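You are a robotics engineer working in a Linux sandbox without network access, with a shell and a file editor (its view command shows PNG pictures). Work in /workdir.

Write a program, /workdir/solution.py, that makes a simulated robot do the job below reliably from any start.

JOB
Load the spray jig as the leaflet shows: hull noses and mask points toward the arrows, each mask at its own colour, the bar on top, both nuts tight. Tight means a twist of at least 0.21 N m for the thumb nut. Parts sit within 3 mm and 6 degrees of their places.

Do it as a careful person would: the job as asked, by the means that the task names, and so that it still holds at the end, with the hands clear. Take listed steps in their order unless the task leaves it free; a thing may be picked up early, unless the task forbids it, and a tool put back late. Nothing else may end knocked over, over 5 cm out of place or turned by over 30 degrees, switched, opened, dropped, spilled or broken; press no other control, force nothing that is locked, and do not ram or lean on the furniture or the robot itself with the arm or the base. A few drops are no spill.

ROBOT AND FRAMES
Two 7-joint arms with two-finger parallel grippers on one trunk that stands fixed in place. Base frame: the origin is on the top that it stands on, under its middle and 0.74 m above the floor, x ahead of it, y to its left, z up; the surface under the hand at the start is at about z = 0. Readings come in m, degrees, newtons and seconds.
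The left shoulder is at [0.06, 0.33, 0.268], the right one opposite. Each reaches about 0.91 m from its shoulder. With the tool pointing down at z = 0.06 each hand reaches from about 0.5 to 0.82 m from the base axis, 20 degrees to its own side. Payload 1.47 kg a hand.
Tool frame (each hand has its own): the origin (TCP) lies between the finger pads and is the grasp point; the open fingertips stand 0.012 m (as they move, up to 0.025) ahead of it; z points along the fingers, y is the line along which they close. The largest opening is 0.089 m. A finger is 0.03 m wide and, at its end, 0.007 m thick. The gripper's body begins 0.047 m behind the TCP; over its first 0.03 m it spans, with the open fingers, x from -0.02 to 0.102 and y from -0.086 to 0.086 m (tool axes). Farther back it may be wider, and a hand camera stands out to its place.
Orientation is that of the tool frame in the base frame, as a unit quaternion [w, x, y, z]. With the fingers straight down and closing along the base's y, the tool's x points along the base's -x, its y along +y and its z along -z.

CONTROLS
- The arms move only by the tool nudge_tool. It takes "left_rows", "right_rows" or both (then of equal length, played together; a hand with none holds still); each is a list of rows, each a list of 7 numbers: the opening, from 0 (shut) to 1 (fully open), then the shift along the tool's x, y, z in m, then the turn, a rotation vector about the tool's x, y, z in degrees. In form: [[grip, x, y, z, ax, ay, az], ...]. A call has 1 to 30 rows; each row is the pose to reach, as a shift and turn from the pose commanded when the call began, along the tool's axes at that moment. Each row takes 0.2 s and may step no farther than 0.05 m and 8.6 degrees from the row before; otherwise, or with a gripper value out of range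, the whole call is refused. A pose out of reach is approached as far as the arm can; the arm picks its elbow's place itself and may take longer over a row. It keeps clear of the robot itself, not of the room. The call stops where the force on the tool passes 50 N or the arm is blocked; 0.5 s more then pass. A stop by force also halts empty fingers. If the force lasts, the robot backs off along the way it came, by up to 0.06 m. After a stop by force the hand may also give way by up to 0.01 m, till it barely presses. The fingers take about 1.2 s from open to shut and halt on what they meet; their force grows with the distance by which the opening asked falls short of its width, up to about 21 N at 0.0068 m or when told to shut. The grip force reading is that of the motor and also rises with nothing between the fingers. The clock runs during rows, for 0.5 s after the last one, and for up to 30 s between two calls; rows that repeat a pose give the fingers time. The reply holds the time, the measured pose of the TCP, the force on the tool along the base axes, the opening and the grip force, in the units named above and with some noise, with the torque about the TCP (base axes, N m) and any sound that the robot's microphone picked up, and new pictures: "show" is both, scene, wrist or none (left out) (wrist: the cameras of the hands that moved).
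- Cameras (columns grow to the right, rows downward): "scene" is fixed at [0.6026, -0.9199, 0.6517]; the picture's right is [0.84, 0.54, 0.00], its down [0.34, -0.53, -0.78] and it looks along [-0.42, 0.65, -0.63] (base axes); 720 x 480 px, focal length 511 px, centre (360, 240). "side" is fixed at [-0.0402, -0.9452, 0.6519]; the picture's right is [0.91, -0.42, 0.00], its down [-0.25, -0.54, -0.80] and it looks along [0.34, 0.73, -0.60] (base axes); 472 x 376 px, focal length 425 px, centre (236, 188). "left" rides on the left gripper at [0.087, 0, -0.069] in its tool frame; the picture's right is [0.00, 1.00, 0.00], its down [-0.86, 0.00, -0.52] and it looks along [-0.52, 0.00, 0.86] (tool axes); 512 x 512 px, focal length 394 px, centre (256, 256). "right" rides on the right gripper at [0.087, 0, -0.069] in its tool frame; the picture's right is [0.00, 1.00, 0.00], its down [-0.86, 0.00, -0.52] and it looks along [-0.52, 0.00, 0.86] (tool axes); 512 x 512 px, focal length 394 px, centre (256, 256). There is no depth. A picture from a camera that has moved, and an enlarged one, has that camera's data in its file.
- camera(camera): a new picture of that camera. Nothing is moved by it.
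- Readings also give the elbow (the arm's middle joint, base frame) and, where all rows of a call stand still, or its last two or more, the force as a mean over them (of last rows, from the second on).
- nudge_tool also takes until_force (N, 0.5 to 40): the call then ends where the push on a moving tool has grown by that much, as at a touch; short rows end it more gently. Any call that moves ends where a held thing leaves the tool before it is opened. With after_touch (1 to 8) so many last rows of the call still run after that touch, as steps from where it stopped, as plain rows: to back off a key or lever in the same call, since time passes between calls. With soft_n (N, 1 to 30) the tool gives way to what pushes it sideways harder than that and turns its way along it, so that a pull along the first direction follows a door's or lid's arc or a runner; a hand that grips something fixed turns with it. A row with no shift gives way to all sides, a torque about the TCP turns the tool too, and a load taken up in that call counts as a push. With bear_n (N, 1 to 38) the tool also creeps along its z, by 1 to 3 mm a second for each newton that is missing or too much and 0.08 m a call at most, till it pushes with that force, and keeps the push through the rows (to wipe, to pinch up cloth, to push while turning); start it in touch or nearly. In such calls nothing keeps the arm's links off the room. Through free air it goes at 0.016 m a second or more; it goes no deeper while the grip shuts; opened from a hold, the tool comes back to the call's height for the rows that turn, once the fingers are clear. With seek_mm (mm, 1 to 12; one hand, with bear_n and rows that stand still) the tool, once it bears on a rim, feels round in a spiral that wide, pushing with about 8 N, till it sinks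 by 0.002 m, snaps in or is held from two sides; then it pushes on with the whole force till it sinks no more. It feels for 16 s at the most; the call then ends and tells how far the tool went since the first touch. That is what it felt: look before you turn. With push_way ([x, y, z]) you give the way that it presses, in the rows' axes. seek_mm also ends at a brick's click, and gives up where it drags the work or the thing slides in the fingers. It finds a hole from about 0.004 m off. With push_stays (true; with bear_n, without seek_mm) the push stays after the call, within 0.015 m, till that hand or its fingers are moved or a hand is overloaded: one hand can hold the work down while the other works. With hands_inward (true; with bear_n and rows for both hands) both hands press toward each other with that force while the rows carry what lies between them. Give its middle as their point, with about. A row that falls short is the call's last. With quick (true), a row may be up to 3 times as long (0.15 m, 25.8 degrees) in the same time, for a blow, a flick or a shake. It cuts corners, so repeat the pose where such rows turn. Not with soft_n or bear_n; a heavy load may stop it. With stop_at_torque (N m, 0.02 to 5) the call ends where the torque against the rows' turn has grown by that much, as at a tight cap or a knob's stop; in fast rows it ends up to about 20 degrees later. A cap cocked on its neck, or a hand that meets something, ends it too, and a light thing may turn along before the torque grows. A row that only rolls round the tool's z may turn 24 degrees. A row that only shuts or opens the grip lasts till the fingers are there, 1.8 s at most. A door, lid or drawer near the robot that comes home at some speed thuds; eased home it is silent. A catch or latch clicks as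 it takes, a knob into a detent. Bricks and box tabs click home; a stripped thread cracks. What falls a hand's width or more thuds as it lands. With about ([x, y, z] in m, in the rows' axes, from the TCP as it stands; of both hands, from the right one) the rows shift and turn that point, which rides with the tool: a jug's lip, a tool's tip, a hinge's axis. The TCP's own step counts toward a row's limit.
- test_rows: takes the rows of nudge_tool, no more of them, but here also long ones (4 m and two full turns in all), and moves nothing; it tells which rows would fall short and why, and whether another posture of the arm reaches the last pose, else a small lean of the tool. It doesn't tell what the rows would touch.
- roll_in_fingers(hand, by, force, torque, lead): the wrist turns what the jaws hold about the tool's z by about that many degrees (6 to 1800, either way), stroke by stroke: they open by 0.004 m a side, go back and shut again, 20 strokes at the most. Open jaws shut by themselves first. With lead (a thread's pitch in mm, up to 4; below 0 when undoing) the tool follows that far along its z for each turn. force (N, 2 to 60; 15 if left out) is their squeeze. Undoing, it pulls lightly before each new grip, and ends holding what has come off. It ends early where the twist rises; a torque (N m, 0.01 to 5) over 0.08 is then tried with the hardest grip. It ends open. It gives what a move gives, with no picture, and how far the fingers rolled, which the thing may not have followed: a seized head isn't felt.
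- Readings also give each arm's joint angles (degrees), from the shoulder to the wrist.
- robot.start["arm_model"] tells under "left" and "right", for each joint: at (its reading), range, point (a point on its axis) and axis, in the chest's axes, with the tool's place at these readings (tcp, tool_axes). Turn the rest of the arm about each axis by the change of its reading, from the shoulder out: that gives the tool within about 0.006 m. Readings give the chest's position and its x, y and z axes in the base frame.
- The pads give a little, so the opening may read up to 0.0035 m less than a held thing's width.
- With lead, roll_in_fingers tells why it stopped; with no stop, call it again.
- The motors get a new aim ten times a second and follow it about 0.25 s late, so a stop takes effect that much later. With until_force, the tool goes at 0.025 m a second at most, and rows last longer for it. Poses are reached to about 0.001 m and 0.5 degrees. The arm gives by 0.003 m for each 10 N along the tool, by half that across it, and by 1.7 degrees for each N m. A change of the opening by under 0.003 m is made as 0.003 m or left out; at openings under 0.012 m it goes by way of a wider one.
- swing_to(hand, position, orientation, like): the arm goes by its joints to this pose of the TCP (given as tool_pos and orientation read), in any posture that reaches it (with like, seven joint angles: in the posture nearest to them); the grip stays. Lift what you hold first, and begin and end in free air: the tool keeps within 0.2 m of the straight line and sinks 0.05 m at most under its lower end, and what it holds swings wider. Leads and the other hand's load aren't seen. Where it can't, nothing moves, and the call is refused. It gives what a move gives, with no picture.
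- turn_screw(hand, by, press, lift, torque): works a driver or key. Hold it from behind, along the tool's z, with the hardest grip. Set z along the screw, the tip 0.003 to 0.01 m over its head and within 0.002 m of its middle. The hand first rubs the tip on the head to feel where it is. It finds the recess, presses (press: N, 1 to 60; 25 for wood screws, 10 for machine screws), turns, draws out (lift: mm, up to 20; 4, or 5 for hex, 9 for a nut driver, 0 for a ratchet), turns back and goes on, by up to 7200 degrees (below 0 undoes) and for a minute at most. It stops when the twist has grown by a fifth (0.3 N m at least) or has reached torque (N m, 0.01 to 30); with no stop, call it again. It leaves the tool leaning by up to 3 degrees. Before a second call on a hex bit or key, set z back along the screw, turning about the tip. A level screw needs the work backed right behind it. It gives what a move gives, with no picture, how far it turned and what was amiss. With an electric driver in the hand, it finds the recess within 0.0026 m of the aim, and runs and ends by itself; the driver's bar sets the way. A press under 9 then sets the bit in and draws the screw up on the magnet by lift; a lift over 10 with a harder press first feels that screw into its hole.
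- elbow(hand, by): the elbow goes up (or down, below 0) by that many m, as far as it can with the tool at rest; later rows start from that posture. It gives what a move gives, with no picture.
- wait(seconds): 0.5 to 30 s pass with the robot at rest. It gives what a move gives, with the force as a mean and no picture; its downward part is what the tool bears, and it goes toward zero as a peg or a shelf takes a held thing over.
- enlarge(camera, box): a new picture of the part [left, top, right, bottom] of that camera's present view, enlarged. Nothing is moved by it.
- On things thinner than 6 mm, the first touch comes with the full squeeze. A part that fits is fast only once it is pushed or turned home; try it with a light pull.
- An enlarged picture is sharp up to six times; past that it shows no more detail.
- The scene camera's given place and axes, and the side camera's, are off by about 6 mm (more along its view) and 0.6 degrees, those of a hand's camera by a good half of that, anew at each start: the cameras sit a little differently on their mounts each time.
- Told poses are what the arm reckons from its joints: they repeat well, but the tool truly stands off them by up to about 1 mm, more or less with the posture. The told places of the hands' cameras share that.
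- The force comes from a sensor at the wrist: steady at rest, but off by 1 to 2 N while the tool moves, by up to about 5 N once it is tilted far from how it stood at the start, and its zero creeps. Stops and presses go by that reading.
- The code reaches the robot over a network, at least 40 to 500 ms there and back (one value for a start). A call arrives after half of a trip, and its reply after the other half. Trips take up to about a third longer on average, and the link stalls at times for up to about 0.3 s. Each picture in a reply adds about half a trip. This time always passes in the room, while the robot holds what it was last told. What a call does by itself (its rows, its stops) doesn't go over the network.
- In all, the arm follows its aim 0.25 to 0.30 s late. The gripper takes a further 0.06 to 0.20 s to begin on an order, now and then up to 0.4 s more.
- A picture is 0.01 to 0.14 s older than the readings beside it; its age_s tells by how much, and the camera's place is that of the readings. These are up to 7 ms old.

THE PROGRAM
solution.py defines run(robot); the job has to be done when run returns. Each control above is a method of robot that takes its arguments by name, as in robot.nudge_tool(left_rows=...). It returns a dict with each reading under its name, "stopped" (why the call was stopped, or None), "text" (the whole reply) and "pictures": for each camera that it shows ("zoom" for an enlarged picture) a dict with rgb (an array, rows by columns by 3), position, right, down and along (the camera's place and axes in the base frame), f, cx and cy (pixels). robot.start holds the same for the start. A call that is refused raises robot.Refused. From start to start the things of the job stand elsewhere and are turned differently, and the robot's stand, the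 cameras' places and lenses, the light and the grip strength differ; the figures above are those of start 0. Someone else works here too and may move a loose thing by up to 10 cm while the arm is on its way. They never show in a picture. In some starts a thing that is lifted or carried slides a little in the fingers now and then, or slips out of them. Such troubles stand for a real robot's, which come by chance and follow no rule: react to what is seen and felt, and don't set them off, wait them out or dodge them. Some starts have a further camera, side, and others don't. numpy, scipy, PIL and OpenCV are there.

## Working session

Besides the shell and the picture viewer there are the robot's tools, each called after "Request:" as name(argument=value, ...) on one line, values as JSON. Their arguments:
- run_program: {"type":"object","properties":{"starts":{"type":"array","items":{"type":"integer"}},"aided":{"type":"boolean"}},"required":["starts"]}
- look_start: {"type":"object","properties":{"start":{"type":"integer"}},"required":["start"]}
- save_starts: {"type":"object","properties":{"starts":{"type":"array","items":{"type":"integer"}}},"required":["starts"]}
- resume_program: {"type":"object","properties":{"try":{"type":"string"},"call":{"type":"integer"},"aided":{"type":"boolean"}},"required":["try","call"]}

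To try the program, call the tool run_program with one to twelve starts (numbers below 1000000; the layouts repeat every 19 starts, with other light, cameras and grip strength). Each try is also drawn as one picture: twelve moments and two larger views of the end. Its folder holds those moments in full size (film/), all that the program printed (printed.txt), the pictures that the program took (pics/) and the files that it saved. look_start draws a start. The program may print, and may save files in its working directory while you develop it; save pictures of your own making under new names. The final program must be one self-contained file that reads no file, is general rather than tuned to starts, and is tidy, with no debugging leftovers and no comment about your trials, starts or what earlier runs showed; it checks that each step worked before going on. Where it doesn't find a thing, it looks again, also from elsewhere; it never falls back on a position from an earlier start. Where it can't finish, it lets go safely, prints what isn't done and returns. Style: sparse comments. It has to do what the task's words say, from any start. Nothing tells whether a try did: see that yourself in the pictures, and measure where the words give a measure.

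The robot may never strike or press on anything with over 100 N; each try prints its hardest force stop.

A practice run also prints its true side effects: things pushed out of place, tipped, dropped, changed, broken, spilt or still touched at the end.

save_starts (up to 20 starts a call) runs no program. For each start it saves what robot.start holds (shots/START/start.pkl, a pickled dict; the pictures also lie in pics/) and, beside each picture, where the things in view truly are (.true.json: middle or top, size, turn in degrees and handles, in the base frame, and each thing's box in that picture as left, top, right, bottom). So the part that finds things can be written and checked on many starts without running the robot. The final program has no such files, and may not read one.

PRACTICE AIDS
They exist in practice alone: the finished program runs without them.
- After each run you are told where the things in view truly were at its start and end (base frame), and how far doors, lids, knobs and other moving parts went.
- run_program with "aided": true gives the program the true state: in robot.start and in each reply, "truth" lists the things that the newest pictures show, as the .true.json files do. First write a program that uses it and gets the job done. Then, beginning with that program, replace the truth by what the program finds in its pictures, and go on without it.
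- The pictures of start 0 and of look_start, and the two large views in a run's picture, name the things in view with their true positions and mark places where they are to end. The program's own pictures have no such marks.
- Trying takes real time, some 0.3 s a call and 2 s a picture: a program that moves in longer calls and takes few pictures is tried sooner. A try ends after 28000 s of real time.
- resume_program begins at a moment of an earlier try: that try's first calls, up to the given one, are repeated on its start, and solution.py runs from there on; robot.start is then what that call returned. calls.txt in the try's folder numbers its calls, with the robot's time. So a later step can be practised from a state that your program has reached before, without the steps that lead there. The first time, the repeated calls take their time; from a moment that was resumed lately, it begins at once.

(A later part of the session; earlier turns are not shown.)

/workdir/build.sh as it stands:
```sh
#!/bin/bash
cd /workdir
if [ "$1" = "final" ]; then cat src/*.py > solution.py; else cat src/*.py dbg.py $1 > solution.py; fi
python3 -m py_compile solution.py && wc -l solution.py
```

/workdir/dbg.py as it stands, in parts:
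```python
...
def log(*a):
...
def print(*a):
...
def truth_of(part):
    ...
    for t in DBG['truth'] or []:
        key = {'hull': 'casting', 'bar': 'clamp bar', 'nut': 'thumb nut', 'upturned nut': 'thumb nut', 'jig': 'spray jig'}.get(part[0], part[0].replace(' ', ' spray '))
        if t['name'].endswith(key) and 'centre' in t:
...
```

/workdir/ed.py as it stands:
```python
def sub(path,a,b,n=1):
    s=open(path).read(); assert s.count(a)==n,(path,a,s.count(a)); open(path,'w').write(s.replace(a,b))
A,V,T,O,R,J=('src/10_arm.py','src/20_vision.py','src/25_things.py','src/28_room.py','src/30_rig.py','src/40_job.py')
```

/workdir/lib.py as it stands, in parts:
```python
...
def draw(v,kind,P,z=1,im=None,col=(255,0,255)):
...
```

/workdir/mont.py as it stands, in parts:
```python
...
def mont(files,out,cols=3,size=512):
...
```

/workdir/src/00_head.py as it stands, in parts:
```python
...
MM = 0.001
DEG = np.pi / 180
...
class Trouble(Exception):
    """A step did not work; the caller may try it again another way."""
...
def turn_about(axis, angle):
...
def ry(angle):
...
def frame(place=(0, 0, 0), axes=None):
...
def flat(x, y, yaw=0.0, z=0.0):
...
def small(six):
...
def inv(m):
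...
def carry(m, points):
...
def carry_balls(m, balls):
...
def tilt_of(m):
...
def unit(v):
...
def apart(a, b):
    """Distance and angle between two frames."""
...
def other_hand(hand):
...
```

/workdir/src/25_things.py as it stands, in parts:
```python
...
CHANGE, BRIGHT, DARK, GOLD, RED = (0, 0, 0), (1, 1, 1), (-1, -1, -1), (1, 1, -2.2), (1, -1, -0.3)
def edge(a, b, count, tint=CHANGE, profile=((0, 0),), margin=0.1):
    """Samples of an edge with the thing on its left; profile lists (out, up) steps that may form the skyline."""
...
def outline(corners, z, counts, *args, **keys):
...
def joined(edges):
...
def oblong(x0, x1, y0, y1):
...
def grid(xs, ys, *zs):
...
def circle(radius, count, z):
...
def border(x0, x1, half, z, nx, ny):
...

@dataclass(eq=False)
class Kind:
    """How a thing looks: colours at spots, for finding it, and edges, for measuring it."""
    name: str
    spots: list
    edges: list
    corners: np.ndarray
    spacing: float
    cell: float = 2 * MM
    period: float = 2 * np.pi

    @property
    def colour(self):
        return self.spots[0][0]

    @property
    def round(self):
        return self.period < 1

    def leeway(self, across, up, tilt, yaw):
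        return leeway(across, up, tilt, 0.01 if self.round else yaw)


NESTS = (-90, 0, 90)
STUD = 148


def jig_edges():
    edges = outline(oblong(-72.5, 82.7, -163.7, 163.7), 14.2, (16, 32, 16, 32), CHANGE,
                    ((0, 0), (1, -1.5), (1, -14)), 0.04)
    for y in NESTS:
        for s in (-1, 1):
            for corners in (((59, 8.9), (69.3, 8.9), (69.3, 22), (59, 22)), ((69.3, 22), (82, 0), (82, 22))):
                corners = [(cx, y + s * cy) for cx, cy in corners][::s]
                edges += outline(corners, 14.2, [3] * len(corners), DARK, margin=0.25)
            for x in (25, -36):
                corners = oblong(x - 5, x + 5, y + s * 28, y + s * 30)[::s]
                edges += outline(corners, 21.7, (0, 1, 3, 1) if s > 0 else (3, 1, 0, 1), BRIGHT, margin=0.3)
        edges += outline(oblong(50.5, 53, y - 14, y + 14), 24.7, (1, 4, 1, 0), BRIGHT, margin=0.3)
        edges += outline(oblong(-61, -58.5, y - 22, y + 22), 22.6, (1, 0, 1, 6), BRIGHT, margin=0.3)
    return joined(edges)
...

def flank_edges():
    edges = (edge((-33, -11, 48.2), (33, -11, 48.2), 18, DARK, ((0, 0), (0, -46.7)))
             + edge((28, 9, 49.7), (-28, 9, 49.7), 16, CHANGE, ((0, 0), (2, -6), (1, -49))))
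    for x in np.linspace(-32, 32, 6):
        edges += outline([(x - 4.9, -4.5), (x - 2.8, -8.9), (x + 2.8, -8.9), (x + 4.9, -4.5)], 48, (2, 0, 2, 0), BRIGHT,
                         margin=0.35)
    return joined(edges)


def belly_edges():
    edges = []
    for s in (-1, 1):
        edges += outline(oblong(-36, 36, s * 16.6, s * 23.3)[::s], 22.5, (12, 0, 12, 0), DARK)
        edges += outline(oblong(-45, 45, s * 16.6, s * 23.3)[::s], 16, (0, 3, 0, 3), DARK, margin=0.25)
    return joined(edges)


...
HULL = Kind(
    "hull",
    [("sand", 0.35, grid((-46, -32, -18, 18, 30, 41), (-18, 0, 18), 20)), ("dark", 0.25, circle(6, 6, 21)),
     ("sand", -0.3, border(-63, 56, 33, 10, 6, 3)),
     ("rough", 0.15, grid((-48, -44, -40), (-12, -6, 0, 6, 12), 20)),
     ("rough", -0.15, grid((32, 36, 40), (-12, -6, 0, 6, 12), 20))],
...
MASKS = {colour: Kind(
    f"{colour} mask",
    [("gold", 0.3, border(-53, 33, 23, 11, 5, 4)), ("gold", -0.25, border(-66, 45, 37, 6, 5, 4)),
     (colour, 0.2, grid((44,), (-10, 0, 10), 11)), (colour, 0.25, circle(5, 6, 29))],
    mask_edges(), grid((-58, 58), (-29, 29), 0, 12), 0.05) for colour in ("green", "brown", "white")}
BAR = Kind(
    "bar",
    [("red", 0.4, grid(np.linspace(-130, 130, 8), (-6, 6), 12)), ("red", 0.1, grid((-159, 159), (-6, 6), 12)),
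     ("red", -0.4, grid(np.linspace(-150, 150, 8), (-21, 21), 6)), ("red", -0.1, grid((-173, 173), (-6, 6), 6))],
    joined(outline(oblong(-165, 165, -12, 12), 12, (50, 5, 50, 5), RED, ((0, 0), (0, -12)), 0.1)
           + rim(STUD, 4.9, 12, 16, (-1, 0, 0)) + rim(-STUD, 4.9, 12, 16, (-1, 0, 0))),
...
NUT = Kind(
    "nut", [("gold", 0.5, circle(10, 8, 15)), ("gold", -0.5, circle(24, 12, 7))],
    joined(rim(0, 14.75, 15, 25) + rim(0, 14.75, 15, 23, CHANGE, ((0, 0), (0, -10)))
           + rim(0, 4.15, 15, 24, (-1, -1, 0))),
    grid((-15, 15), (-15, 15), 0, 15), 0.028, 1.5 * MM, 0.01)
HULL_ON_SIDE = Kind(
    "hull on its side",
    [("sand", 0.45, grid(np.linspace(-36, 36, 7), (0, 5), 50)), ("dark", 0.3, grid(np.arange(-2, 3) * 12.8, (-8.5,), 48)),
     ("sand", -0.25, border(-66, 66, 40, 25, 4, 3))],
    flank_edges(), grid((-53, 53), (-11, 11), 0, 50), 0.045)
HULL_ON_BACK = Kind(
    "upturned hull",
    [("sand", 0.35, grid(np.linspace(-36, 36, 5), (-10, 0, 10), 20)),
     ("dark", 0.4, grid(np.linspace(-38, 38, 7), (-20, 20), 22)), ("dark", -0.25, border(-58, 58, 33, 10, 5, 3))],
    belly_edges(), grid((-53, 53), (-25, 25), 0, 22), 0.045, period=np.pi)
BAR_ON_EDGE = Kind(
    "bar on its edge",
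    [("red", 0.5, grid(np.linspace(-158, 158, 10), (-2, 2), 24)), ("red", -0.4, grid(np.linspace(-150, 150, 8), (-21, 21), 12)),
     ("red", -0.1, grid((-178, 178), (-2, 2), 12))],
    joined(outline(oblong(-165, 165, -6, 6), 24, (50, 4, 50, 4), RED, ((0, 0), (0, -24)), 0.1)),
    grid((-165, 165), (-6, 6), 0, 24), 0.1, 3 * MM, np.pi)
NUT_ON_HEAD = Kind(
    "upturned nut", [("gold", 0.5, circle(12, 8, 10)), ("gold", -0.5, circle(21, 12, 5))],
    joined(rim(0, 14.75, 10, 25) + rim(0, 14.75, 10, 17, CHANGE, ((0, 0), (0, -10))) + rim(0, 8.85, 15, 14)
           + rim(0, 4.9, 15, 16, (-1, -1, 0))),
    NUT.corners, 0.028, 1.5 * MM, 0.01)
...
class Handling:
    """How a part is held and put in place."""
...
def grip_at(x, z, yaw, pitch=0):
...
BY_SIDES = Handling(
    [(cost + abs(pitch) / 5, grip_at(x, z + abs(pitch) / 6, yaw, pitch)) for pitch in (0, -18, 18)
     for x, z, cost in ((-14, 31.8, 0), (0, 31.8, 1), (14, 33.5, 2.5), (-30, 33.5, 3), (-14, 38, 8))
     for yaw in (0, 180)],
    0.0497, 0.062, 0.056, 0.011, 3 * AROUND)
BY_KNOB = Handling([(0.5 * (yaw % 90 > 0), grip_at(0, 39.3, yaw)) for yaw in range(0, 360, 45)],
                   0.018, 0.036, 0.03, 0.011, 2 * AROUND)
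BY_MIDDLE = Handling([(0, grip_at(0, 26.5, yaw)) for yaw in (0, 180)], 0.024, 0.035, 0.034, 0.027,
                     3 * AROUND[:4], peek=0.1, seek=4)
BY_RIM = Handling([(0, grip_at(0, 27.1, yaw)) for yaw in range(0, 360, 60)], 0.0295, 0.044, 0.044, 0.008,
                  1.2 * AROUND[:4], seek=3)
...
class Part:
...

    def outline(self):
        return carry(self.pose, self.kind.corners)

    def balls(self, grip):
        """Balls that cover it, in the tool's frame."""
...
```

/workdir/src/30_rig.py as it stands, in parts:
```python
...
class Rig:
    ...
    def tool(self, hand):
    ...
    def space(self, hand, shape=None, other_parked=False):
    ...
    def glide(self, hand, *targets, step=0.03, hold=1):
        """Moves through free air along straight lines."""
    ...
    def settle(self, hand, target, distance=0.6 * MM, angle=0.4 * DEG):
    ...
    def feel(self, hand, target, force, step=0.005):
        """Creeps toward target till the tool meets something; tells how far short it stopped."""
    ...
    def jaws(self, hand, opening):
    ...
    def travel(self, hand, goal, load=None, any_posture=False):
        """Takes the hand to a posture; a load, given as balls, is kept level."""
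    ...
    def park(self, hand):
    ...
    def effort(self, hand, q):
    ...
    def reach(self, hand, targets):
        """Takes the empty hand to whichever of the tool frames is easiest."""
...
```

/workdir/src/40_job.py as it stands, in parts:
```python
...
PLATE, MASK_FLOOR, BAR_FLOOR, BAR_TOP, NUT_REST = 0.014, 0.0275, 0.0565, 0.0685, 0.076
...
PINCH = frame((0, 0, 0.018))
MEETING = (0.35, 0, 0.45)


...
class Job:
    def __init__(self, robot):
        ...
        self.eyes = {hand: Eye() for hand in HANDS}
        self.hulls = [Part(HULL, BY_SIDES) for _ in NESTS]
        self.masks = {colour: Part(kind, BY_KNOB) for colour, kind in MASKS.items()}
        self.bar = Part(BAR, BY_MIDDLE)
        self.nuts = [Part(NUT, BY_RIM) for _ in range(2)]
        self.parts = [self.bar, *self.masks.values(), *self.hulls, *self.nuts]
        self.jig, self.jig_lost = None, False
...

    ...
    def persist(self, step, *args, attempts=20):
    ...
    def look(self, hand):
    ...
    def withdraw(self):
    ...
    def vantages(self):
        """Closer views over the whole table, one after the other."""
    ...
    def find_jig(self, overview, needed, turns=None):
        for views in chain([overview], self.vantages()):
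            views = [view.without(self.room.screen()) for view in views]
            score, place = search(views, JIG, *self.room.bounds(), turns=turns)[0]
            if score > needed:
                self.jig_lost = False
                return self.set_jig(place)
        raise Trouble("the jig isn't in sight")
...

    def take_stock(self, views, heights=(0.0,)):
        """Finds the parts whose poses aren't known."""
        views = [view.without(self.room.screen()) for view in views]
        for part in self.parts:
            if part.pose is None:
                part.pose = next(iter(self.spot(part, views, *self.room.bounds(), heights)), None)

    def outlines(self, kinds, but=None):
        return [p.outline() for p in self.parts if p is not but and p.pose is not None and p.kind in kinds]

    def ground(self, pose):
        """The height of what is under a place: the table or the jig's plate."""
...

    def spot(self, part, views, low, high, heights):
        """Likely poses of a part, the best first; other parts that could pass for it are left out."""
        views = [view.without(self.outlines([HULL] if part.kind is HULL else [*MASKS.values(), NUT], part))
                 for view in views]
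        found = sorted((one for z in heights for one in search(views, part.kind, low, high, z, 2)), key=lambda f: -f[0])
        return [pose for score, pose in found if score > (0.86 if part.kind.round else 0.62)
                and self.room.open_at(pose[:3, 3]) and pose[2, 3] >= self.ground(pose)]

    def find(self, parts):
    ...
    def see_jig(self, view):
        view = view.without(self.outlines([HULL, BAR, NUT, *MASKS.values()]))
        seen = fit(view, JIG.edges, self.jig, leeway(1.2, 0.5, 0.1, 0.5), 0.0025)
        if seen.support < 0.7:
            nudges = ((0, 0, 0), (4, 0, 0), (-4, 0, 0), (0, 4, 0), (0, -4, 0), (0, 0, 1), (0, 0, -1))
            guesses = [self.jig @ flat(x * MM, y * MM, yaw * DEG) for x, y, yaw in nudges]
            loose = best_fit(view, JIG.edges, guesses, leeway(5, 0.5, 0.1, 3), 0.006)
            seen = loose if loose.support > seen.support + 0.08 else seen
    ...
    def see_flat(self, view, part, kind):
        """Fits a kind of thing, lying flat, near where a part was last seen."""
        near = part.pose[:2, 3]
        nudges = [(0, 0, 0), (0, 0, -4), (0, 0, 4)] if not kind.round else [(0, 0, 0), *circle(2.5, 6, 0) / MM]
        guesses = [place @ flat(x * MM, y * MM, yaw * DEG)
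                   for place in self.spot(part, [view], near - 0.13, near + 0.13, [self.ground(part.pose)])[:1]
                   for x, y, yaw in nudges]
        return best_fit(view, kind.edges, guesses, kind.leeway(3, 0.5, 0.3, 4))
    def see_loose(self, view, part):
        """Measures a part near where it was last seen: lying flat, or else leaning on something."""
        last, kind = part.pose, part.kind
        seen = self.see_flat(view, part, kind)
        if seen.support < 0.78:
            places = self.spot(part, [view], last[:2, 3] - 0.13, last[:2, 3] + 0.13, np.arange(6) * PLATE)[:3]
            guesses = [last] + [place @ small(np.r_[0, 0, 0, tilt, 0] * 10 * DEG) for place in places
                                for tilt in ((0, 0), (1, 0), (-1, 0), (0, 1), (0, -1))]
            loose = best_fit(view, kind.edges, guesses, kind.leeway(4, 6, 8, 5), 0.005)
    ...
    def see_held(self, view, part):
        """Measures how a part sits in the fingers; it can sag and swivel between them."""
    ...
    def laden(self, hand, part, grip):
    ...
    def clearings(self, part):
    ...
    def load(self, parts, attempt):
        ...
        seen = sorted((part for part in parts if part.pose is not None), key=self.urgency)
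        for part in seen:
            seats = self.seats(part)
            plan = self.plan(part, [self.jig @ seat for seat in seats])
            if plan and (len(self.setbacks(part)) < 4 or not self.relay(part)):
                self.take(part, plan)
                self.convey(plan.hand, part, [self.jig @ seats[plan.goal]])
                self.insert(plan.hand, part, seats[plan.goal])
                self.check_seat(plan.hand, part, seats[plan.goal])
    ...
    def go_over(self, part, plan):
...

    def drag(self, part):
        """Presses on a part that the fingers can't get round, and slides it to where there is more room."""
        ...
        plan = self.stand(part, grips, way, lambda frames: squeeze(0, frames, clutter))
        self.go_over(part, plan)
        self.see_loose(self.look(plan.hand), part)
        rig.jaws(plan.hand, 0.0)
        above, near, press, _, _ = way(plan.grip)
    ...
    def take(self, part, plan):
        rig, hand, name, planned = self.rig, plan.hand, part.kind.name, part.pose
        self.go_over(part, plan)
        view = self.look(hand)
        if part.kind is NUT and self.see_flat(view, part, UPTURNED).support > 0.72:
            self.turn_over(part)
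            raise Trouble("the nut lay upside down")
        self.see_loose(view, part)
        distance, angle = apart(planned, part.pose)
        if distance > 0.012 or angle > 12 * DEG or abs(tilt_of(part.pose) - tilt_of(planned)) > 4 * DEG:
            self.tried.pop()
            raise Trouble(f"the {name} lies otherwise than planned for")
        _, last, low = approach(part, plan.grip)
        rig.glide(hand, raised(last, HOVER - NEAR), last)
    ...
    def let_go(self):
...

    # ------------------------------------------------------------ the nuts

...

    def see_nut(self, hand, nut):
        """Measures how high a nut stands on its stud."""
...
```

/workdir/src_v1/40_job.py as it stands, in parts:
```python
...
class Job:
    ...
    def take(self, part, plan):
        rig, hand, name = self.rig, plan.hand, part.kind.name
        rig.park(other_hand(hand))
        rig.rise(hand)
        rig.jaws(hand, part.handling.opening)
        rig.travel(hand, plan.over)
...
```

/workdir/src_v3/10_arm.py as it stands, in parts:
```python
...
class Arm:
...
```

View /workdir/v/a.png

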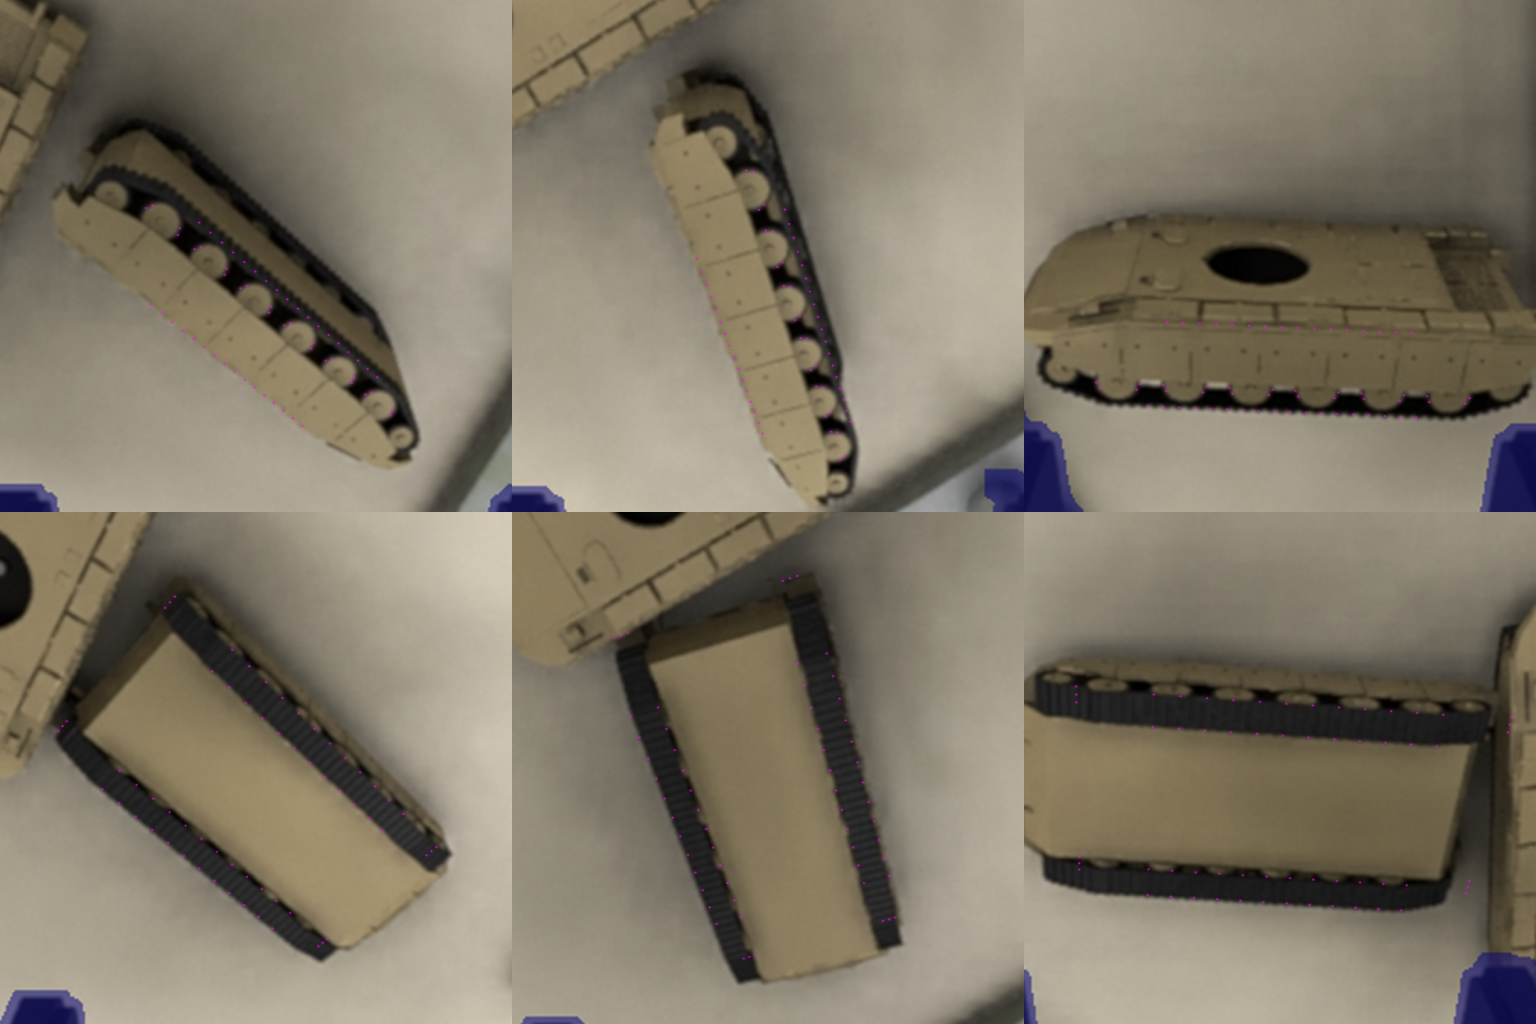

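```bash
cd /workdir && cat > e2.py <<'E'
from ed import *
import re
s=open(T).read()
a=s.index('@dataclass(eq=False)\nclass Fall:'); b=s.index('    def outline(self):')
s=s[:a]+'''@dataclass(eq=False)
class Lie:
    """A way for a part to lie; for a wrong one, the part's own frame in it and grips for a hand to take it over."""
    kind: Kind
    handling: Handling
    upright: np.ndarray = None
    catches: list = None


def by_ends(x, z):
    return [grip_at(x, z, 0), grip_at(-x, z, 180)]


def wrong_lie(kind, grips, width, origin, roll, catches):
    handling = Handling([(0, grip) for grip in grips], *np.add(width, (0, 14, 14)) * MM)
    return Lie(kind, handling, frame(np.multiply(origin, MM), turn_about(0, roll * DEG)), catches)


HULL_LIES = (Lie(HULL, BY_SIDES),
             wrong_lie(HULL_ON_SIDE, by_ends(20, 53), 21.5, (0, -11, 24.85), -90, by_ends(20, 33)),
             wrong_lie(HULL_ON_BACK, by_ends(20, 30), 49.7, (0, 0, 22.5), 180, by_ends(20, 33)))
BAR_LIES = (Lie(BAR, BY_MIDDLE), wrong_lie(BAR_ON_EDGE, by_ends(22, 33), 12, (0, -6, 12), -90, by_ends(22, 26.5)))
NUT_LIES = (Lie(NUT, BY_RIM), wrong_lie(NUT_ON_HEAD, [grip_at(0, 35.7, yaw) for yaw in range(0, 360, 60)], 18,
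                                        (0, 0, 15), 180, [grip_at(0, 31.5, yaw) for yaw in range(0, 360, 30)]))


class Part:
    """A thing to load: its pose if known, the tool's frame in it while held, its pose in the jig once in place."""

    def __init__(self, *lies):
        self.lies, self.lie = lies, lies[0]
        self.pose = self.grip = self.seat = None

    @property
    def kind(self):
        return self.lie.kind

    @property
    def handling(self):
        return self.lie.handling

    @property
    def fallen(self):
        return self.lie is not self.lies[0]

'''+s[b:]
open(T,'w').write(s)
sub(T,'''        edges += outline(oblong(-36, 36, s * 16.6, s * 23.3)[::s], 22.5, (12, 0, 12, 0), DARK)
        edges += outline(oblong(-45, 45, s * 16.6, s * 23.3)[::s], 16, (0, 3, 0, 3), DARK, margin=0.25)
''','''        edges += edge((36 * s, 23.3 * s, 22.5), (-36 * s, 23.3 * s, 22.5), 14, DARK)
        edges += edge((-36 * s, 16.6 * s, 22.5), (36 * s, 16.6 * s, 22.5), 14, DARK, ((0, 0), (0, -3.5)))
        edges += outline(oblong(-45, 45, s * 16.6, s * 23.3)[::s], 16, (0, 3, 0, 3), DARK, margin=0.25)
''')
sub(T,'''     ("dark", 0.4, grid(np.linspace(-38, 38, 7), (-20, 20), 22)), ("dark", -0.25, border(-58, 58, 33, 10, 5, 3))],
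''','''     ("dark", 0.25, grid(np.linspace(-30, 30, 5), (-20, 20), 22)), ("dark", 0.15, grid((-41, 41), (-20, 20), 19)),
     ("dark", -0.1, grid((-50, 50), (-20, 20), 13)), ("dark", -0.15, border(-58, 58, 33, 10, 5, 3))],
''')
sub(J,'''        self.hulls = [Part(HULL, BY_SIDES) for _ in NESTS]
        self.masks = {colour: Part(kind, BY_KNOB) for colour, kind in MASKS.items()}
        self.bar = Part(BAR, BY_MIDDLE)
        self.nuts = [Part(NUT, BY_RIM) for _ in range(2)]
''','''        self.hulls = [Part(*HULL_LIES) for _ in NESTS]
        self.masks = {colour: Part(Lie(kind, BY_KNOB)) for colour, kind in MASKS.items()}
        self.bar = Part(*BAR_LIES)
        self.nuts = [Part(*NUT_LIES) for _ in range(2)]
''')
sub(J,'''    def take_stock(self, views, heights=(0.0,)):
        """Finds the parts whose poses aren't known."""
        views = [view.without(self.room.screen()) for view in views]
        for part in self.parts:
            if part.pose is None:
                part.pose = next(iter(self.spot(part, views, *self.room.bounds(), heights)), None)

    def outlines(self, kinds, but=None):
        return [p.outline() for p in self.parts if p is not but and p.pose is not None and p.kind in kinds]
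''','''    def take_stock(self, views, heights=(0.0,), lies=slice(1)):
        """Finds the parts whose poses aren't known."""
        views = [view.without(self.room.screen()) for view in views]
        for part in self.parts:
            if part.pose is None:
                found = [(score, lie, pose) for lie in part.lies[lies]
                         for score, pose in self.spot(part, lie.kind, views, *self.room.bounds(), heights)]
                _, part.lie, part.pose = max(found, key=lambda one: one[0], default=(0, part.lies[0], None))
''')
sub(J,'''    def spot(self, part, views, low, high, heights):
        """Likely poses of a part, the best first; other parts that could pass for it are left out."""
        views = [view.without(self.outlines([HULL] if part.kind is HULL else [*MASKS.values(), NUT], part))
                 for view in views]
        found = sorted((one for z in heights for one in search(views, part.kind, low, high, z, 2)), key=lambda f: -f[0])
        return [pose for score, pose in found if score > (0.86 if part.kind.round else 0.62)
                and self.room.open_at(pose[:3, 3]) and pose[2, 3] >= self.ground(pose)]
''','''    def spot(self, part, kind, views, low, high, heights):
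        """Scores and likely poses of a part, the best first; other parts that could pass for it are left out."""
        alike = [p.outline() for p in self.parts if p is not part and p.pose is not None and p.kind.colour == kind.colour]
        views = [view.without(alike) for view in views]
        found = sorted((one for z in heights for one in search(views, kind, low, high, z, 2)), key=lambda one: -one[0])
        return [(score, pose) for score, pose in found if score > (0.86 if kind.round else 0.62)
                and self.room.open_at(pose[:3, 3]) and pose[2, 3] >= self.ground(pose)]
''')
sub(J,'''        for views in chain([overview], self.vantages()):
            self.take_stock(views)
            self.take_stock(views, (PLATE, 0.04))
            if all(part.pose is not None for part in parts):
                return
''','''        taken = []
        for views in chain([overview], self.vantages()):
            self.take_stock(views)
            self.take_stock(views, (PLATE, 0.04))
            if all(part.pose is not None for part in parts):
                return
            taken += views
        self.take_stock(taken, (0.0, PLATE), slice(1, None))
''')
sub(J,'''        view = view.without(self.outlines([HULL, BAR, NUT, *MASKS.values()]))
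''','''        view = view.without([part.outline() for part in self.parts if part.pose is not None])
''')
sub(J,'''                   for place in self.spot(part, [view], near - 0.13, near + 0.13, [self.ground(part.pose)])[:1]
''','''                   for _, place in self.spot(part, kind, [view], near - 0.13, near + 0.13, [self.ground(part.pose)])[:1]
''')
sub(J,'''        """Measures a part near where it was last seen: lying flat, or else leaning on something."""
        last, kind = part.pose, part.kind
        seen = self.see_flat(view, part, kind)
        if seen.support < 0.78:
            places = self.spot(part, [view], last[:2, 3] - 0.13, last[:2, 3] + 0.13, np.arange(6) * PLATE)[:3]
            guesses = [last] + [place @ small(np.r_[0, 0, 0, tilt, 0] * 10 * DEG) for place in places
''','''        """Measures a part near where it was last seen: lying flat on some side, or else leaning on something."""
        fits = {lie: self.see_flat(view, part, lie.kind) for lie in part.lies}
        likeliest = max(fits, key=lambda lie: fits[lie].support)
        if fits[likeliest].support > 0.65:
            part.lie = likeliest
        last, kind, seen = part.pose, part.kind, fits[part.lie]
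        if seen.support < 0.78:
            places = self.spot(part, kind, [view], last[:2, 3] - 0.13, last[:2, 3] + 0.13, np.arange(6) * PLATE)[:3]
            guesses = [last] + [place @ small(np.r_[0, 0, 0, tilt, 0] * 10 * DEG) for _, place in places
''')
sub(J,'''        for part in seen:
            seats = self.seats(part)
''','''        for part in seen:
            if part.fallen:
                if self.turn_over(part):
                    raise Trouble(f"the {part.kind.name} had to be turned over")
                continue
            seats = self.seats(part)
''')
sub(J,'''        rig, hand, name, planned = self.rig, plan.hand, part.kind.name, part.pose
        self.go_over(part, plan)
        view = self.look(hand)
        if part.kind is NUT and self.see_flat(view, part, UPTURNED).support > 0.72:
            self.turn_over(part)
            raise Trouble("the nut lay upside down")
        self.see_loose(view, part)
        distance, angle = apart(planned, part.pose)
        if distance > 0.012 or angle > 12 * DEG or abs(tilt_of(part.pose) - tilt_of(planned)) > 4 * DEG:
            self.tried.pop()
            raise Trouble(f"the {name} lies otherwise than planned for")
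''','''        rig, hand, name = self.rig, plan.hand, part.kind.name
        self.go_over(part, plan)
        self.confirm(hand, part)
''')
sub(J,'''        self.go_over(part, plan)
        self.see_loose(self.look(plan.hand), part)
''','''        self.go_over(part, plan)
        self.confirm(plan.hand, part)
''')
sub(J,'''    def drag(self, part):''','''    def confirm(self, hand, part):
        """Measures a part from close by; the plan for it is dropped if it lies otherwise than was thought."""
        lie, pose = part.lie, part.pose
        self.see_loose(self.look(hand), part)
        distance, angle = apart(pose, part.pose)
        tipped = part.lie is not lie or abs(tilt_of(part.pose) - tilt_of(pose)) > 4 * DEG
        if tipped or distance > 0.012 or angle > 12 * DEG:
            self.tried.pop()
            raise Trouble(f"the {part.kind.name} lies otherwise than planned for")

    def drag(self, part):''')
s=open(J).read()
a=s.index('    # ------------------------------------------------------------ the nuts'); b=s.index('    def see_nut(')
s=s[:a]+'''    def meeting(self, giver, part, catch):
        """The posture in which one hand offers a part so that the other can get at it."""
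        rig, taker, choices = self.rig, other_hand(giver), [(np.inf, None)]
        side = rig.arms[giver].shoulder * (0, 1, 0)
        facing = Rotation.align_vectors([unit(side)], [unit((catch - part.grip)[:3, 2])])[0].as_matrix()
        for spin in np.arange(0, 360, 30) * DEG:
            place = frame(MEETING, ry(spin) @ facing)
            q, _, strain = self.laden(giver, part, part.grip).stands([place @ part.grip])
            _, _, catching = rig.space(taker, None, True).stands([place @ catch @ BACK, place @ catch])
            choices += zip(strain + rig.effort(giver, q) + catching.min(initial=np.inf), q)
        q = min(choices, key=lambda choice: choice[0])[1]
        if q is None:
            raise Trouble(f"the hands can't pass the {part.kind.name}")
        return q

    def turn_over(self, part):
        """Takes up a part that lies the wrong way, if it can, and passes it to the other hand the right way up."""
        rig, lie, place = self.rig, part.lie, [*self.clearings(part), part.pose][0]
        plan = self.plan(part, [part.pose])
        if plan is None:
            return False
        self.take(part, plan)
        giver, taker, how = plan.hand, other_hand(plan.hand), part.lies[0].handling
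        shape = hand_balls(how.opening)
        grip = max(lie.catches, key=lambda g: ball_gap(carry_balls(part.grip, shape), carry_balls(lie.upright @ g, shape)))
        rig.travel(giver, self.meeting(giver, part, lie.upright @ grip), part.balls(part.grip))
        self.see_held(self.look(giver), part)
        catch = part.pose @ lie.upright @ grip
        rig.jaws(taker, how.opening)
        rig.reach(taker, [catch @ BACK])
        rig.settle(taker, catch @ frame((0, 0, -0.025)))
        rig.feel(taker, catch, 4)
        passed = abs(rig.jaws(taker, 0.0) - how.width) < 0.003 and apart(rig.tool(taker), catch)[0] < 0.006
        leaving = giver if passed else taker
        rig.jaws(leaving, (part.handling if passed else how).opening)
        if passed:
            part.lie, part.pose, part.grip = part.lies[0], catch @ inv(grip), grip
            self.held = (taker, part, place)
        rig.glide(leaving, rig.tool(leaving) @ BACK)
        rig.park(leaving)
        return True

    # ------------------------------------------------------------ the nuts

'''+s[b:]
open(J,'w').write(s)
sub(J,'''MEETING = (0.35, 0, 0.45)
''','''MEETING, BACK = (0.35, 0, 0.45), frame((0, 0, -0.08))
''')
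E
python3 e2.py && export OMP_NUM_THREADS=1 OPENBLAS_NUM_THREADS=1; python3 t50.py | cut -c1-220 | head -6; cat > t51.py <<'E'
# support of every lie at the first close looks of logged runs
from vw import *
import re,collections
class R: 
    start=pickle.load(open('shots/0/start.pkl','rb'))
def job_at(run,k):
    d=load(run,k); j=Job(R()); j.jig=d['jig']; j.room.open_at=lambda p:True
    for p,(n,pose,grip,seat) in zip(j.parts,d['parts']): p.pose,p.grip,p.seat=pose,grip,seat
    return j,d
if __name__=='__main__':
  S=collections.defaultdict(list)
  for f in sorted(sum((glob.glob(f'runs/{a}*/log.txt') for a in sys.argv[1:]),[])):
    run=f.split('/')[1]; L=open(f).read()
    ks=[(int(m[1]),m[2]) for m in re.finditer(r'v(\d+) see_loose (hull|bar|nut)',L)]
    ks+={'028_start85':[(75,'nut')],'040_start84':[(83,'nut')],'042_start107':[(71,'nut')]}.get(run,[])
    for k,name in ks[:14]:
        j,d=job_at(run,k); v=d['view']
        c=[p for p in j.parts if p.kind.name==name and p.pose is not None]
        if not c: continue
        p=min(c,key=lambda p:np.linalg.norm((p.pose-v.tool)[:2,3]))
        s=[j.see_flat(v,p,l.kind).support for l in p.lies]
        S[name].append(s)
        if s[0]<max(s[1:])+.15: print(run,k,name,np.round(s,2))
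  for n,s in S.items(): print(n,len(s),np.percentile(s,(0,5,50,95,100),axis=0).T)
E
(timeout 570 python3 t51.py 042 > o0.txt &  timeout 570 python3 t51.py 040 028_start85 > o1.txt; wait); cat o0.txt o1.txt
```

```text
1 hull 0.98/0.73 (304 517 172) | hull 0.58/0.24 (327 469 73) | side 0.92/0.97 (313 428 67) | side 0.78/0.47 (330 471 71) | hull 0.43/0.28 (319 489 78) | hull 0.38/0.29 (309 438 67)
2 hull 0.85/0.85 (304 517 171) | hull 0.57/0.28 (330 472 81) | side 0.93/1.00 (313 428 67) | side 0.63/0.40 (332 476 71) | hull 0.34/0.23 (322 523 129) | hull 0.32/0.22 (315 472 76)
3 hull 0.79/0.85 (303 517 170) | hull 0.54/0.30 (325 473 80) | side 0.93/0.84 (313 428 67) | side 0.77/0.17 (293 489 -10) | hull 0.79/0.32 (324 440 67) | hull 0.45/0.33 (331 488 96)
4 hull 0.88/0.82 (303 518 167) | hull 0.49/0.39 (302 454 -2) | side 0.93/0.52 (293 444 65) | side 0.78/0.28 (300 492 94) | hull 0.92/0.81 (276 449 66) | hull 0.47/0.15 (288 497 83)
5 hull 0.74/0.84 (303 518 168) | hull 0.42/0.34 (306 470 -146) | side 0.95/0.45 (290 449 65) | side 0.74/0.28 (308 499 -24) | hull 0.91/0.65 (274 446 66) | hull 0.45/0.23 (288 499 92)
6 hull 0.92/0.81 (303 518 167) | hull 0.59/0.24 (269 488 86) | side 0.93/0.50 (257 457 -113) | side 0.70/0.22 (285 496 -5) | hull 0.88/0.85 (274 446 66) | hull 0.51/0.21 (286 496 84)
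042_start105 65 nut [-1. -1.]
042_start106 22 hull [-1. -1. -1.]
042_start99 31 hull [ 0.79  0.9  -1.  ]
042_start99 47 hull [0.77 0.93 0.15]
042_start99 63 hull [ 0.84  0.84 -1.  ]
042_start99 128 hull [-1.    0.72 -1.  ]
042_start99 165 hull [-1.    0.93 -1.  ]
042_start99 230 hull [-1.    0.81 -1.  ]
042_start99 281 hull [-1.    0.81 -1.  ]
042_start99 304 hull [-1.    0.88 -1.  ]
hull 57 [[-1.   -1.    0.84  0.96  0.97]
 [-1.   -1.    0.41  0.88  0.93]
 [-1.   -1.   -1.   -1.    0.15]]
bar 12 [[0.89 0.89 0.91 0.98 0.99]
 [0.11 0.11 0.14 0.49 0.5 ]]
nut 25 [[-1.    0.92  0.99  1.    1.  ]
 [-1.    0.36  0.57  0.61  0.61]]
028_start85 28 hull [-1.    0.29 -1.  ]
040_start84 74 nut [-1. -1.]
040_start84 83 nut [0.47 0.86]
hull 50 [[-1.    0.76  0.84  0.91  0.94]
 [-1.   -0.42  0.42  0.53  0.55]
 [-1.   -1.   -1.   -1.   -1.  ]]
bar 15 [[ 0.89  0.89  0.94  1.    1.  ]
 [-1.   -0.24  0.13  0.5   0.5 ]]
nut 29 [[-1.    0.66  0.97  1.    1.  ]
 [-1.    0.39  0.53  0.62  0.86]]
```

```bash
cd /workdir && cat > e3.py <<'E'
from ed import *
sub(J,'''        nudges = [(0, 0, 0), (0, 0, -4), (0, 0, 4)] if not kind.round else [(0, 0, 0), *circle(2.5, 6, 0) / MM]
''','''        nudges = circle(2.5, 6, 0) / MM if kind.round else ((0, 0, -4), (0, 0, 4), (-3, 0, 0), (3, 0, 0))
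''')
sub(J,'''                   for x, y, yaw in nudges]
        return best_fit(view, kind.edges''','''                   for x, y, yaw in ((0, 0, 0), *nudges)]
        return best_fit(view, kind.edges''')
sub('dbg.py',"""'upturned nut': 'thumb nut',""","""'upturned nut': 'thumb nut', 'upturned hull': 'casting', 'hull on its side': 'casting', 'bar on its edge': 'clamp bar',""")
E
python3 e3.py; cat > x1.py <<'E'
def run(robot):
    job = restore(robot, '042_start99', 31)
    for p in job.hulls:
        if p.seat is None: p.pose = None
    job.let_go()
    try:
        while any(p.seat is None for p in job.hulls): job.persist(job.load, job.hulls, attempts=8)
    except Trouble as t: print(t)
    job.withdraw()
E
cat x_resume.py x1.py > x2.py; ./build.sh x2.py
```

```text
1993 solution.py
```

Request:
resume_program(try="042_start99", call=61, aided=true)

```text
start 99: the program ran to its end; ended at 443 s after 106 calls; force stops 0; side effects: none; picture: runs/044_start99/film.png
truly, at the start (base frame, m): spray jig middle [0.312, 0.18, 0.041], turned -90.0 degrees; plain sand casting middle [0.302, 0.429, 0.011], turned -79.0 degrees; green spray mask middle [0.175, -0.251, 0.015], turned 41.0 degrees; plain sand casting middle [0.306, 0.515, 0.011], turned -103.0 degrees; brown spray mask middle [0.192, -0.056, 0.015], turned -82.0 degrees; plain sand casting middle [0.261, 0.667, 0.011], turned 10.0 degrees; white spray mask middle [0.331, -0.154, 0.015], turned 92.0 degrees; clamp bar middle [0.44, 0.129, 0.006], turned -92.0 degrees; thumb nut middle [0.447, 0.397, 0.008], turned -105.0 degrees; thumb nut middle [0.29, -0.051, 0.008], turned -164.0 degrees; spray jig leaflet middle [0.594, 0.166, 0.133], turned -88.0 degrees; green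 paint jar middle [0.656, -0.14, 0.036], turned -102.0 degrees; brown paint jar middle [0.668, -0.215, 0.036], turned -88.0 degrees; white paint jar middle [0.656, -0.29, 0.036], turned -74.0 degrees
truly, at the end (base frame, m): spray jig middle [0.312, 0.18, 0.041], turned -90.0 degrees; plain sand casting middle [0.314, 0.429, 0.025], turned 161.0 degrees; green spray mask middle [0.175, -0.251, 0.015], turned 41.0 degrees; plain sand casting middle [0.306, 0.516, 0.011], turned -101.0 degrees; brown spray mask middle [0.192, -0.056, 0.015], turned -82.0 degrees; plain sand casting middle [0.261, 0.667, 0.011], turned 10.0 degrees; white spray mask middle [0.331, -0.154, 0.015], turned 92.0 degrees; clamp bar middle [0.44, 0.129, 0.006], turned -92.0 degrees; thumb nut middle [0.447, 0.397, 0.008], turned -105.0 degrees; thumb nut middle [0.29, -0.051, 0.008], turned -164.0 degrees
load: the hull on its side lies otherwise than planned for
load: the hull on its side has shifted in the fingers
load: the hull on its side lies otherwise than planned for
load: the hull on its side lies otherwise than planned for
load: the hull on its side lies otherwise than planned for
load: the hull on its side lies otherwise than planned for
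load: the hull on its side lies otherwise than planned for
load: the hull on its side lies otherwise than planned for
load failed 8 times
```

```bash
cd /workdir && cut -c1-200 runs/044_start99/log.txt | head -70
```

```text
#0 t=149 load  {'attempt': 0}
#0 t=149 find  
#39 t=261 turn_over hull on its side 
#39 t=261 plan hull on its side 
   #39 plan -> left 1.5 grip [20.  0. 53.] yaw 0 goal 0 (0.1s)
#39 t=261 take hull on its side 
      v015 see_loose hull on its side 0.91/1 moved [11.   5.3  0. ] [0.  0.  2.5] err [15.7 -1.9  0. ] [ 0.   0.  -3.7]
>>> load: the hull on its side lies otherwise than planned for
#43 t=282 load  {'attempt': 1}
#43 t=282 turn_over hull on its side 
#43 t=282 plan hull on its side 
   #43 plan -> left 0.9 grip [20.  0. 53.] yaw 0 goal 0 (0.1s)
#43 t=282 take hull on its side 
      v016 see_loose hull on its side 0.84/5 moved [0.1 0.1 0. ] [ 0. -0. -0.] err [15.8 -1.8  0. ] [ 0.   0.  -3.7]
   #49 feel -> 0.7 mm (0.0s)
      v018 see_held hull on its side 0.89/23 moved [-1.5  0.6  6.1] [-0.4 -1.8 -0.8] err [ 6.6 11.3  6.2] [ 0.5 -1.6 59. ]
      v019 see_held hull on its side 0.00/24 moved [0. 0. 0.] [0. 0. 0.] err [-10.1 -10.8  29.9] [-19.3  62.1 131.3]
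>>> load: the hull on its side has shifted in the fingers
#56 t=308 put_down left hull on its side 
#57 t=310 convey left hull on its side 
   #61 t=321 nudge_tool: stopped in row 16 (left hand): touch
   #61 feel -> 14.8 mm (0.0s)
#63 t=325 load  {'attempt': 2}
#63 t=325 turn_over hull on its side 
#63 t=325 plan hull on its side 
   #63 plan -> left 2.8 grip [-20.   0.  53.] yaw 180 goal 0 (0.3s)
#63 t=325 take hull on its side 
      v020 see_loose hull on its side 0.79/5 moved [-22.1  -1.4  -0. ] [-0.  -0.  -0.1] err [-10.2   0.2   0. ] [-0.  -0.  -3.8]
>>> load: the hull on its side lies otherwise than planned for
#66 t=332 load  {'attempt': 3}
#66 t=332 turn_over hull on its side 
#66 t=332 plan hull on its side 
   #66 plan -> left 1.5 grip [20.  0. 53.] yaw 0 goal 0 (0.1s)
#66 t=332 take hull on its side 
      v021 see_loose hull on its side 0.88/5 moved [13.   0.1  0. ] [0.  0.  0.3] err [ 2.8 -0.6  0. ] [-0.   0.  -3.4]
>>> load: the hull on its side lies otherwise than planned for
#69 t=340 load  {'attempt': 4}
#69 t=340 turn_over hull on its side 
#69 t=340 plan hull on its side 
   #69 plan -> left 2.8 grip [-20.   0.  53.] yaw 180 goal 0 (0.4s)
#69 t=340 take hull on its side 
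      v022 see_loose hull on its side 0.84/5 moved [-13.   0.  -0.] [ 0.  -0.1 -0.1] err [-10.1   0.2   0. ] [-0.  -0.  -3.6]
>>> load: the hull on its side lies otherwise than planned for
#72 t=348 load  {'attempt': 5}
#72 t=348 find  
#93 t=409 plan hull 
   #93 plan -> left 5.2 grip [-14.    0.   31.8] yaw 180 goal 1 (1.0s)
#93 t=409 take hull 
      v031 see_loose hull on its side 0.81/5 moved [-13.6  -4.6   0. ] [-0.  -0.  -6.5] err [-9.9  0.2  0. ] [-0.  -0.  -3.6]
>>> load: the hull on its side lies otherwise than planned for
#97 t=420 load  {'attempt': 6}
#97 t=420 turn_over hull on its side 
#97 t=420 plan hull on its side 
   #97 plan -> left 1.5 grip [20.  0. 53.] yaw 0 goal 0 (0.1s)
#97 t=420 take hull on its side 
      v032 see_loose hull on its side 0.93/1 moved [25.7 -0.  -0. ] [0.  0.1 0.1] err [15.7 -1.4  0. ] [-0.   0.  -3.5]
>>> load: the hull on its side lies otherwise than planned for
#101 t=429 load  {'attempt': 7}
#101 t=429 turn_over hull on its side 
#101 t=429 plan hull on its side 
   #101 plan -> left 2.7 grip [-20.   0.  53.] yaw 180 goal 0 (0.1s)
#101 t=429 take hull on its side 
      v033 see_loose hull on its side 0.84/5 moved [-25.8   0.1  -0. ] [-0.  -0.  -0.3] err [-10.1   0.2   0. ] [-0.   0.  -3.8]
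>>> load: the hull on its side lies otherwise than planned for
>>> load failed 8 times
```

```bash
cd /workdir && cat > e4.py <<'E'
from ed import *
s=open(T).read()
a=s.index('def flank_edges():'); b=s.index('def belly_edges():')
s=s[:a]+'''def flank_edges():
    track = [(-45.5, -4.5), (-43.5, -7), (-34, -11), (34, -11), (43.5, -7), (45.5, -4.5)]
    edges = (outline(track, 48.2, (3, 7, 14, 7, 3, 0), DARK, ((0, 0), (0, -46.7)), 0.15)
             + edge((28, 9, 49.7), (-28, 9, 49.7), 14, CHANGE, ((0, 0), (2, -6), (1, -49))))
    for x in np.linspace(-32, 32, 6):
        wheel = [(x - 4.9, -4.5), (x - 2.8, -8.9), (x + 2.8, -8.9), (x + 4.9, -4.5)]
        edges += outline(wheel, 48, (1, 0, 1, 0), BRIGHT, margin=0.5)
    return joined(edges)


'''+s[b:]
a=s.index('HULL_ON_SIDE = Kind('); b=s.index('HULL_ON_BACK = Kind(')
s=s[:a]+'''HULL_ON_SIDE = Kind(
    "hull on its side",
    [("sand", 0.4, grid(np.linspace(-44, 44, 7), (1, 5), 50)), ("dark", 0.25, grid(np.linspace(-26, 26, 5), (-9,), 48)),
     ("dark", 0.1, grid((-39, 39), (-7.5,), 48)), ("sand", -0.1, grid((-56, 56), (-2, 4), 50)),
     ("sand", -0.15, border(-66, 66, 40, 25, 4, 3))],
    flank_edges(), grid((-53, 53), (-11, 11), 0, 50), 0.045)
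'''+s[b:]
open(T,'w').write(s)
sub(J,'''((0, 0, -4), (0, 0, 4), (-3, 0, 0), (3, 0, 0))''','''[(0, 0, -4), (0, 0, 4), *grid((-3, 3, -12, 12), (0,), 0) / MM]''')
E
python3 e4.py; export OMP_NUM_THREADS=1 OPENBLAS_NUM_THREADS=1; cat > t52.py <<'E'
from t51 import *
ims=[]
for run,ks in (('044_start99',(15,16,20,21,22,31,32,33)),('043_start99',(1,2,3))):
  for k in ks:
    j,d=job_at(run,k); v=d['view']
    t=[t for t in d['truth'] if t.get('tilt')==90][0]
    p=j.hulls[0]; p.pose=flat(*t['centre'][:2]); 
    for q in j.hulls[1:]: q.pose=None
    j.hulls[1].pose=flat(.3035,.517,170*DEG)
    sp=j.spot(p,HULL_ON_SIDE,[v],p.pose[:2,3]-.13,p.pose[:2,3]+.13,[0])
    f=j.see_flat(v,p,HULL_ON_SIDE)
    print(run,k,round(sp[0][0],2),carry(inv(sp[0][1]),t['centre'])/MM,round(f.support,2),carry(inv(f.pose),t['centre'])/MM,[round(fit(v,HULL_ON_SIDE.edges,f.pose@flat(x,0),leeway(3,.5,.3,4)).support,2) for x in (-.0128,.0128)])
    if k in (15,20,32,3):
        im=draw(v,HULL_ON_SIDE,f.pose,3); c=(v.pixels(carry(f.pose,(0,0,.04)))*3).astype(int); ims.append(cv2.getRectSubPix(im,(900,900),tuple(map(float,c))))
for k in (18,19): ims.append(load('044_start99',k)['view'].rgb[...,::-1].astype(np.uint8))
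mont(ims,'v/a.png',3,512)
E
python3 t52.py
```

```text
044_start99 15 0.91 [-1.88 -0.69 25.  ] 0.92 [-3.05  1.03 24.96] [np.float64(0.73), np.float64(0.75)]
044_start99 16 0.85 [-1.88 -0.69 25.  ] 0.88 [-3.15  0.89 24.99] [np.float64(0.71), np.float64(0.73)]
044_start99 20 0.71 [ 8.84 -1.38 25.  ] 0.8 [-2.8   0.74 24.98] [np.float64(0.53), np.float64(0.65)]
044_start99 21 0.88 [-1.85 -0.77 25.  ] 0.78 [-2.9   0.56 24.97] [np.float64(0.64), np.float64(0.73)]
044_start99 22 0.81 [ 8.89 -0.99 25.  ] 0.85 [-2.75  0.65 24.92] [np.float64(0.58), np.float64(0.62)]
044_start99 31 0.73 [ 8.89 -0.99 25.  ] 0.85 [-3.03  0.78 24.95] [np.float64(0.65), np.float64(0.67)]
044_start99 32 0.88 [-1.85 -0.77 25.  ] 0.83 [-2.96  0.54 24.96] [np.float64(0.6), np.float64(0.83)]
044_start99 33 0.71 [ 8.84 -1.38 25.  ] 0.83 [-2.81  0.65 24.99] [np.float64(0.57), np.float64(0.63)]
043_start99 1 0.91 [-2.66  0.96 25.  ] 0.7 [-2.86  0.98 24.82] [np.float64(0.7), np.float64(0.73)]
043_start99 2 0.94 [-2.62  1.07 25.  ] 0.88 [-2.93  1.03 24.88] [np.float64(0.73), np.float64(0.68)]
043_start99 3 0.95 [-4.46  0.3  25.  ] 0.82 [-3.03  0.64 24.87] [np.float64(0.72), np.float64(0.66)]
```

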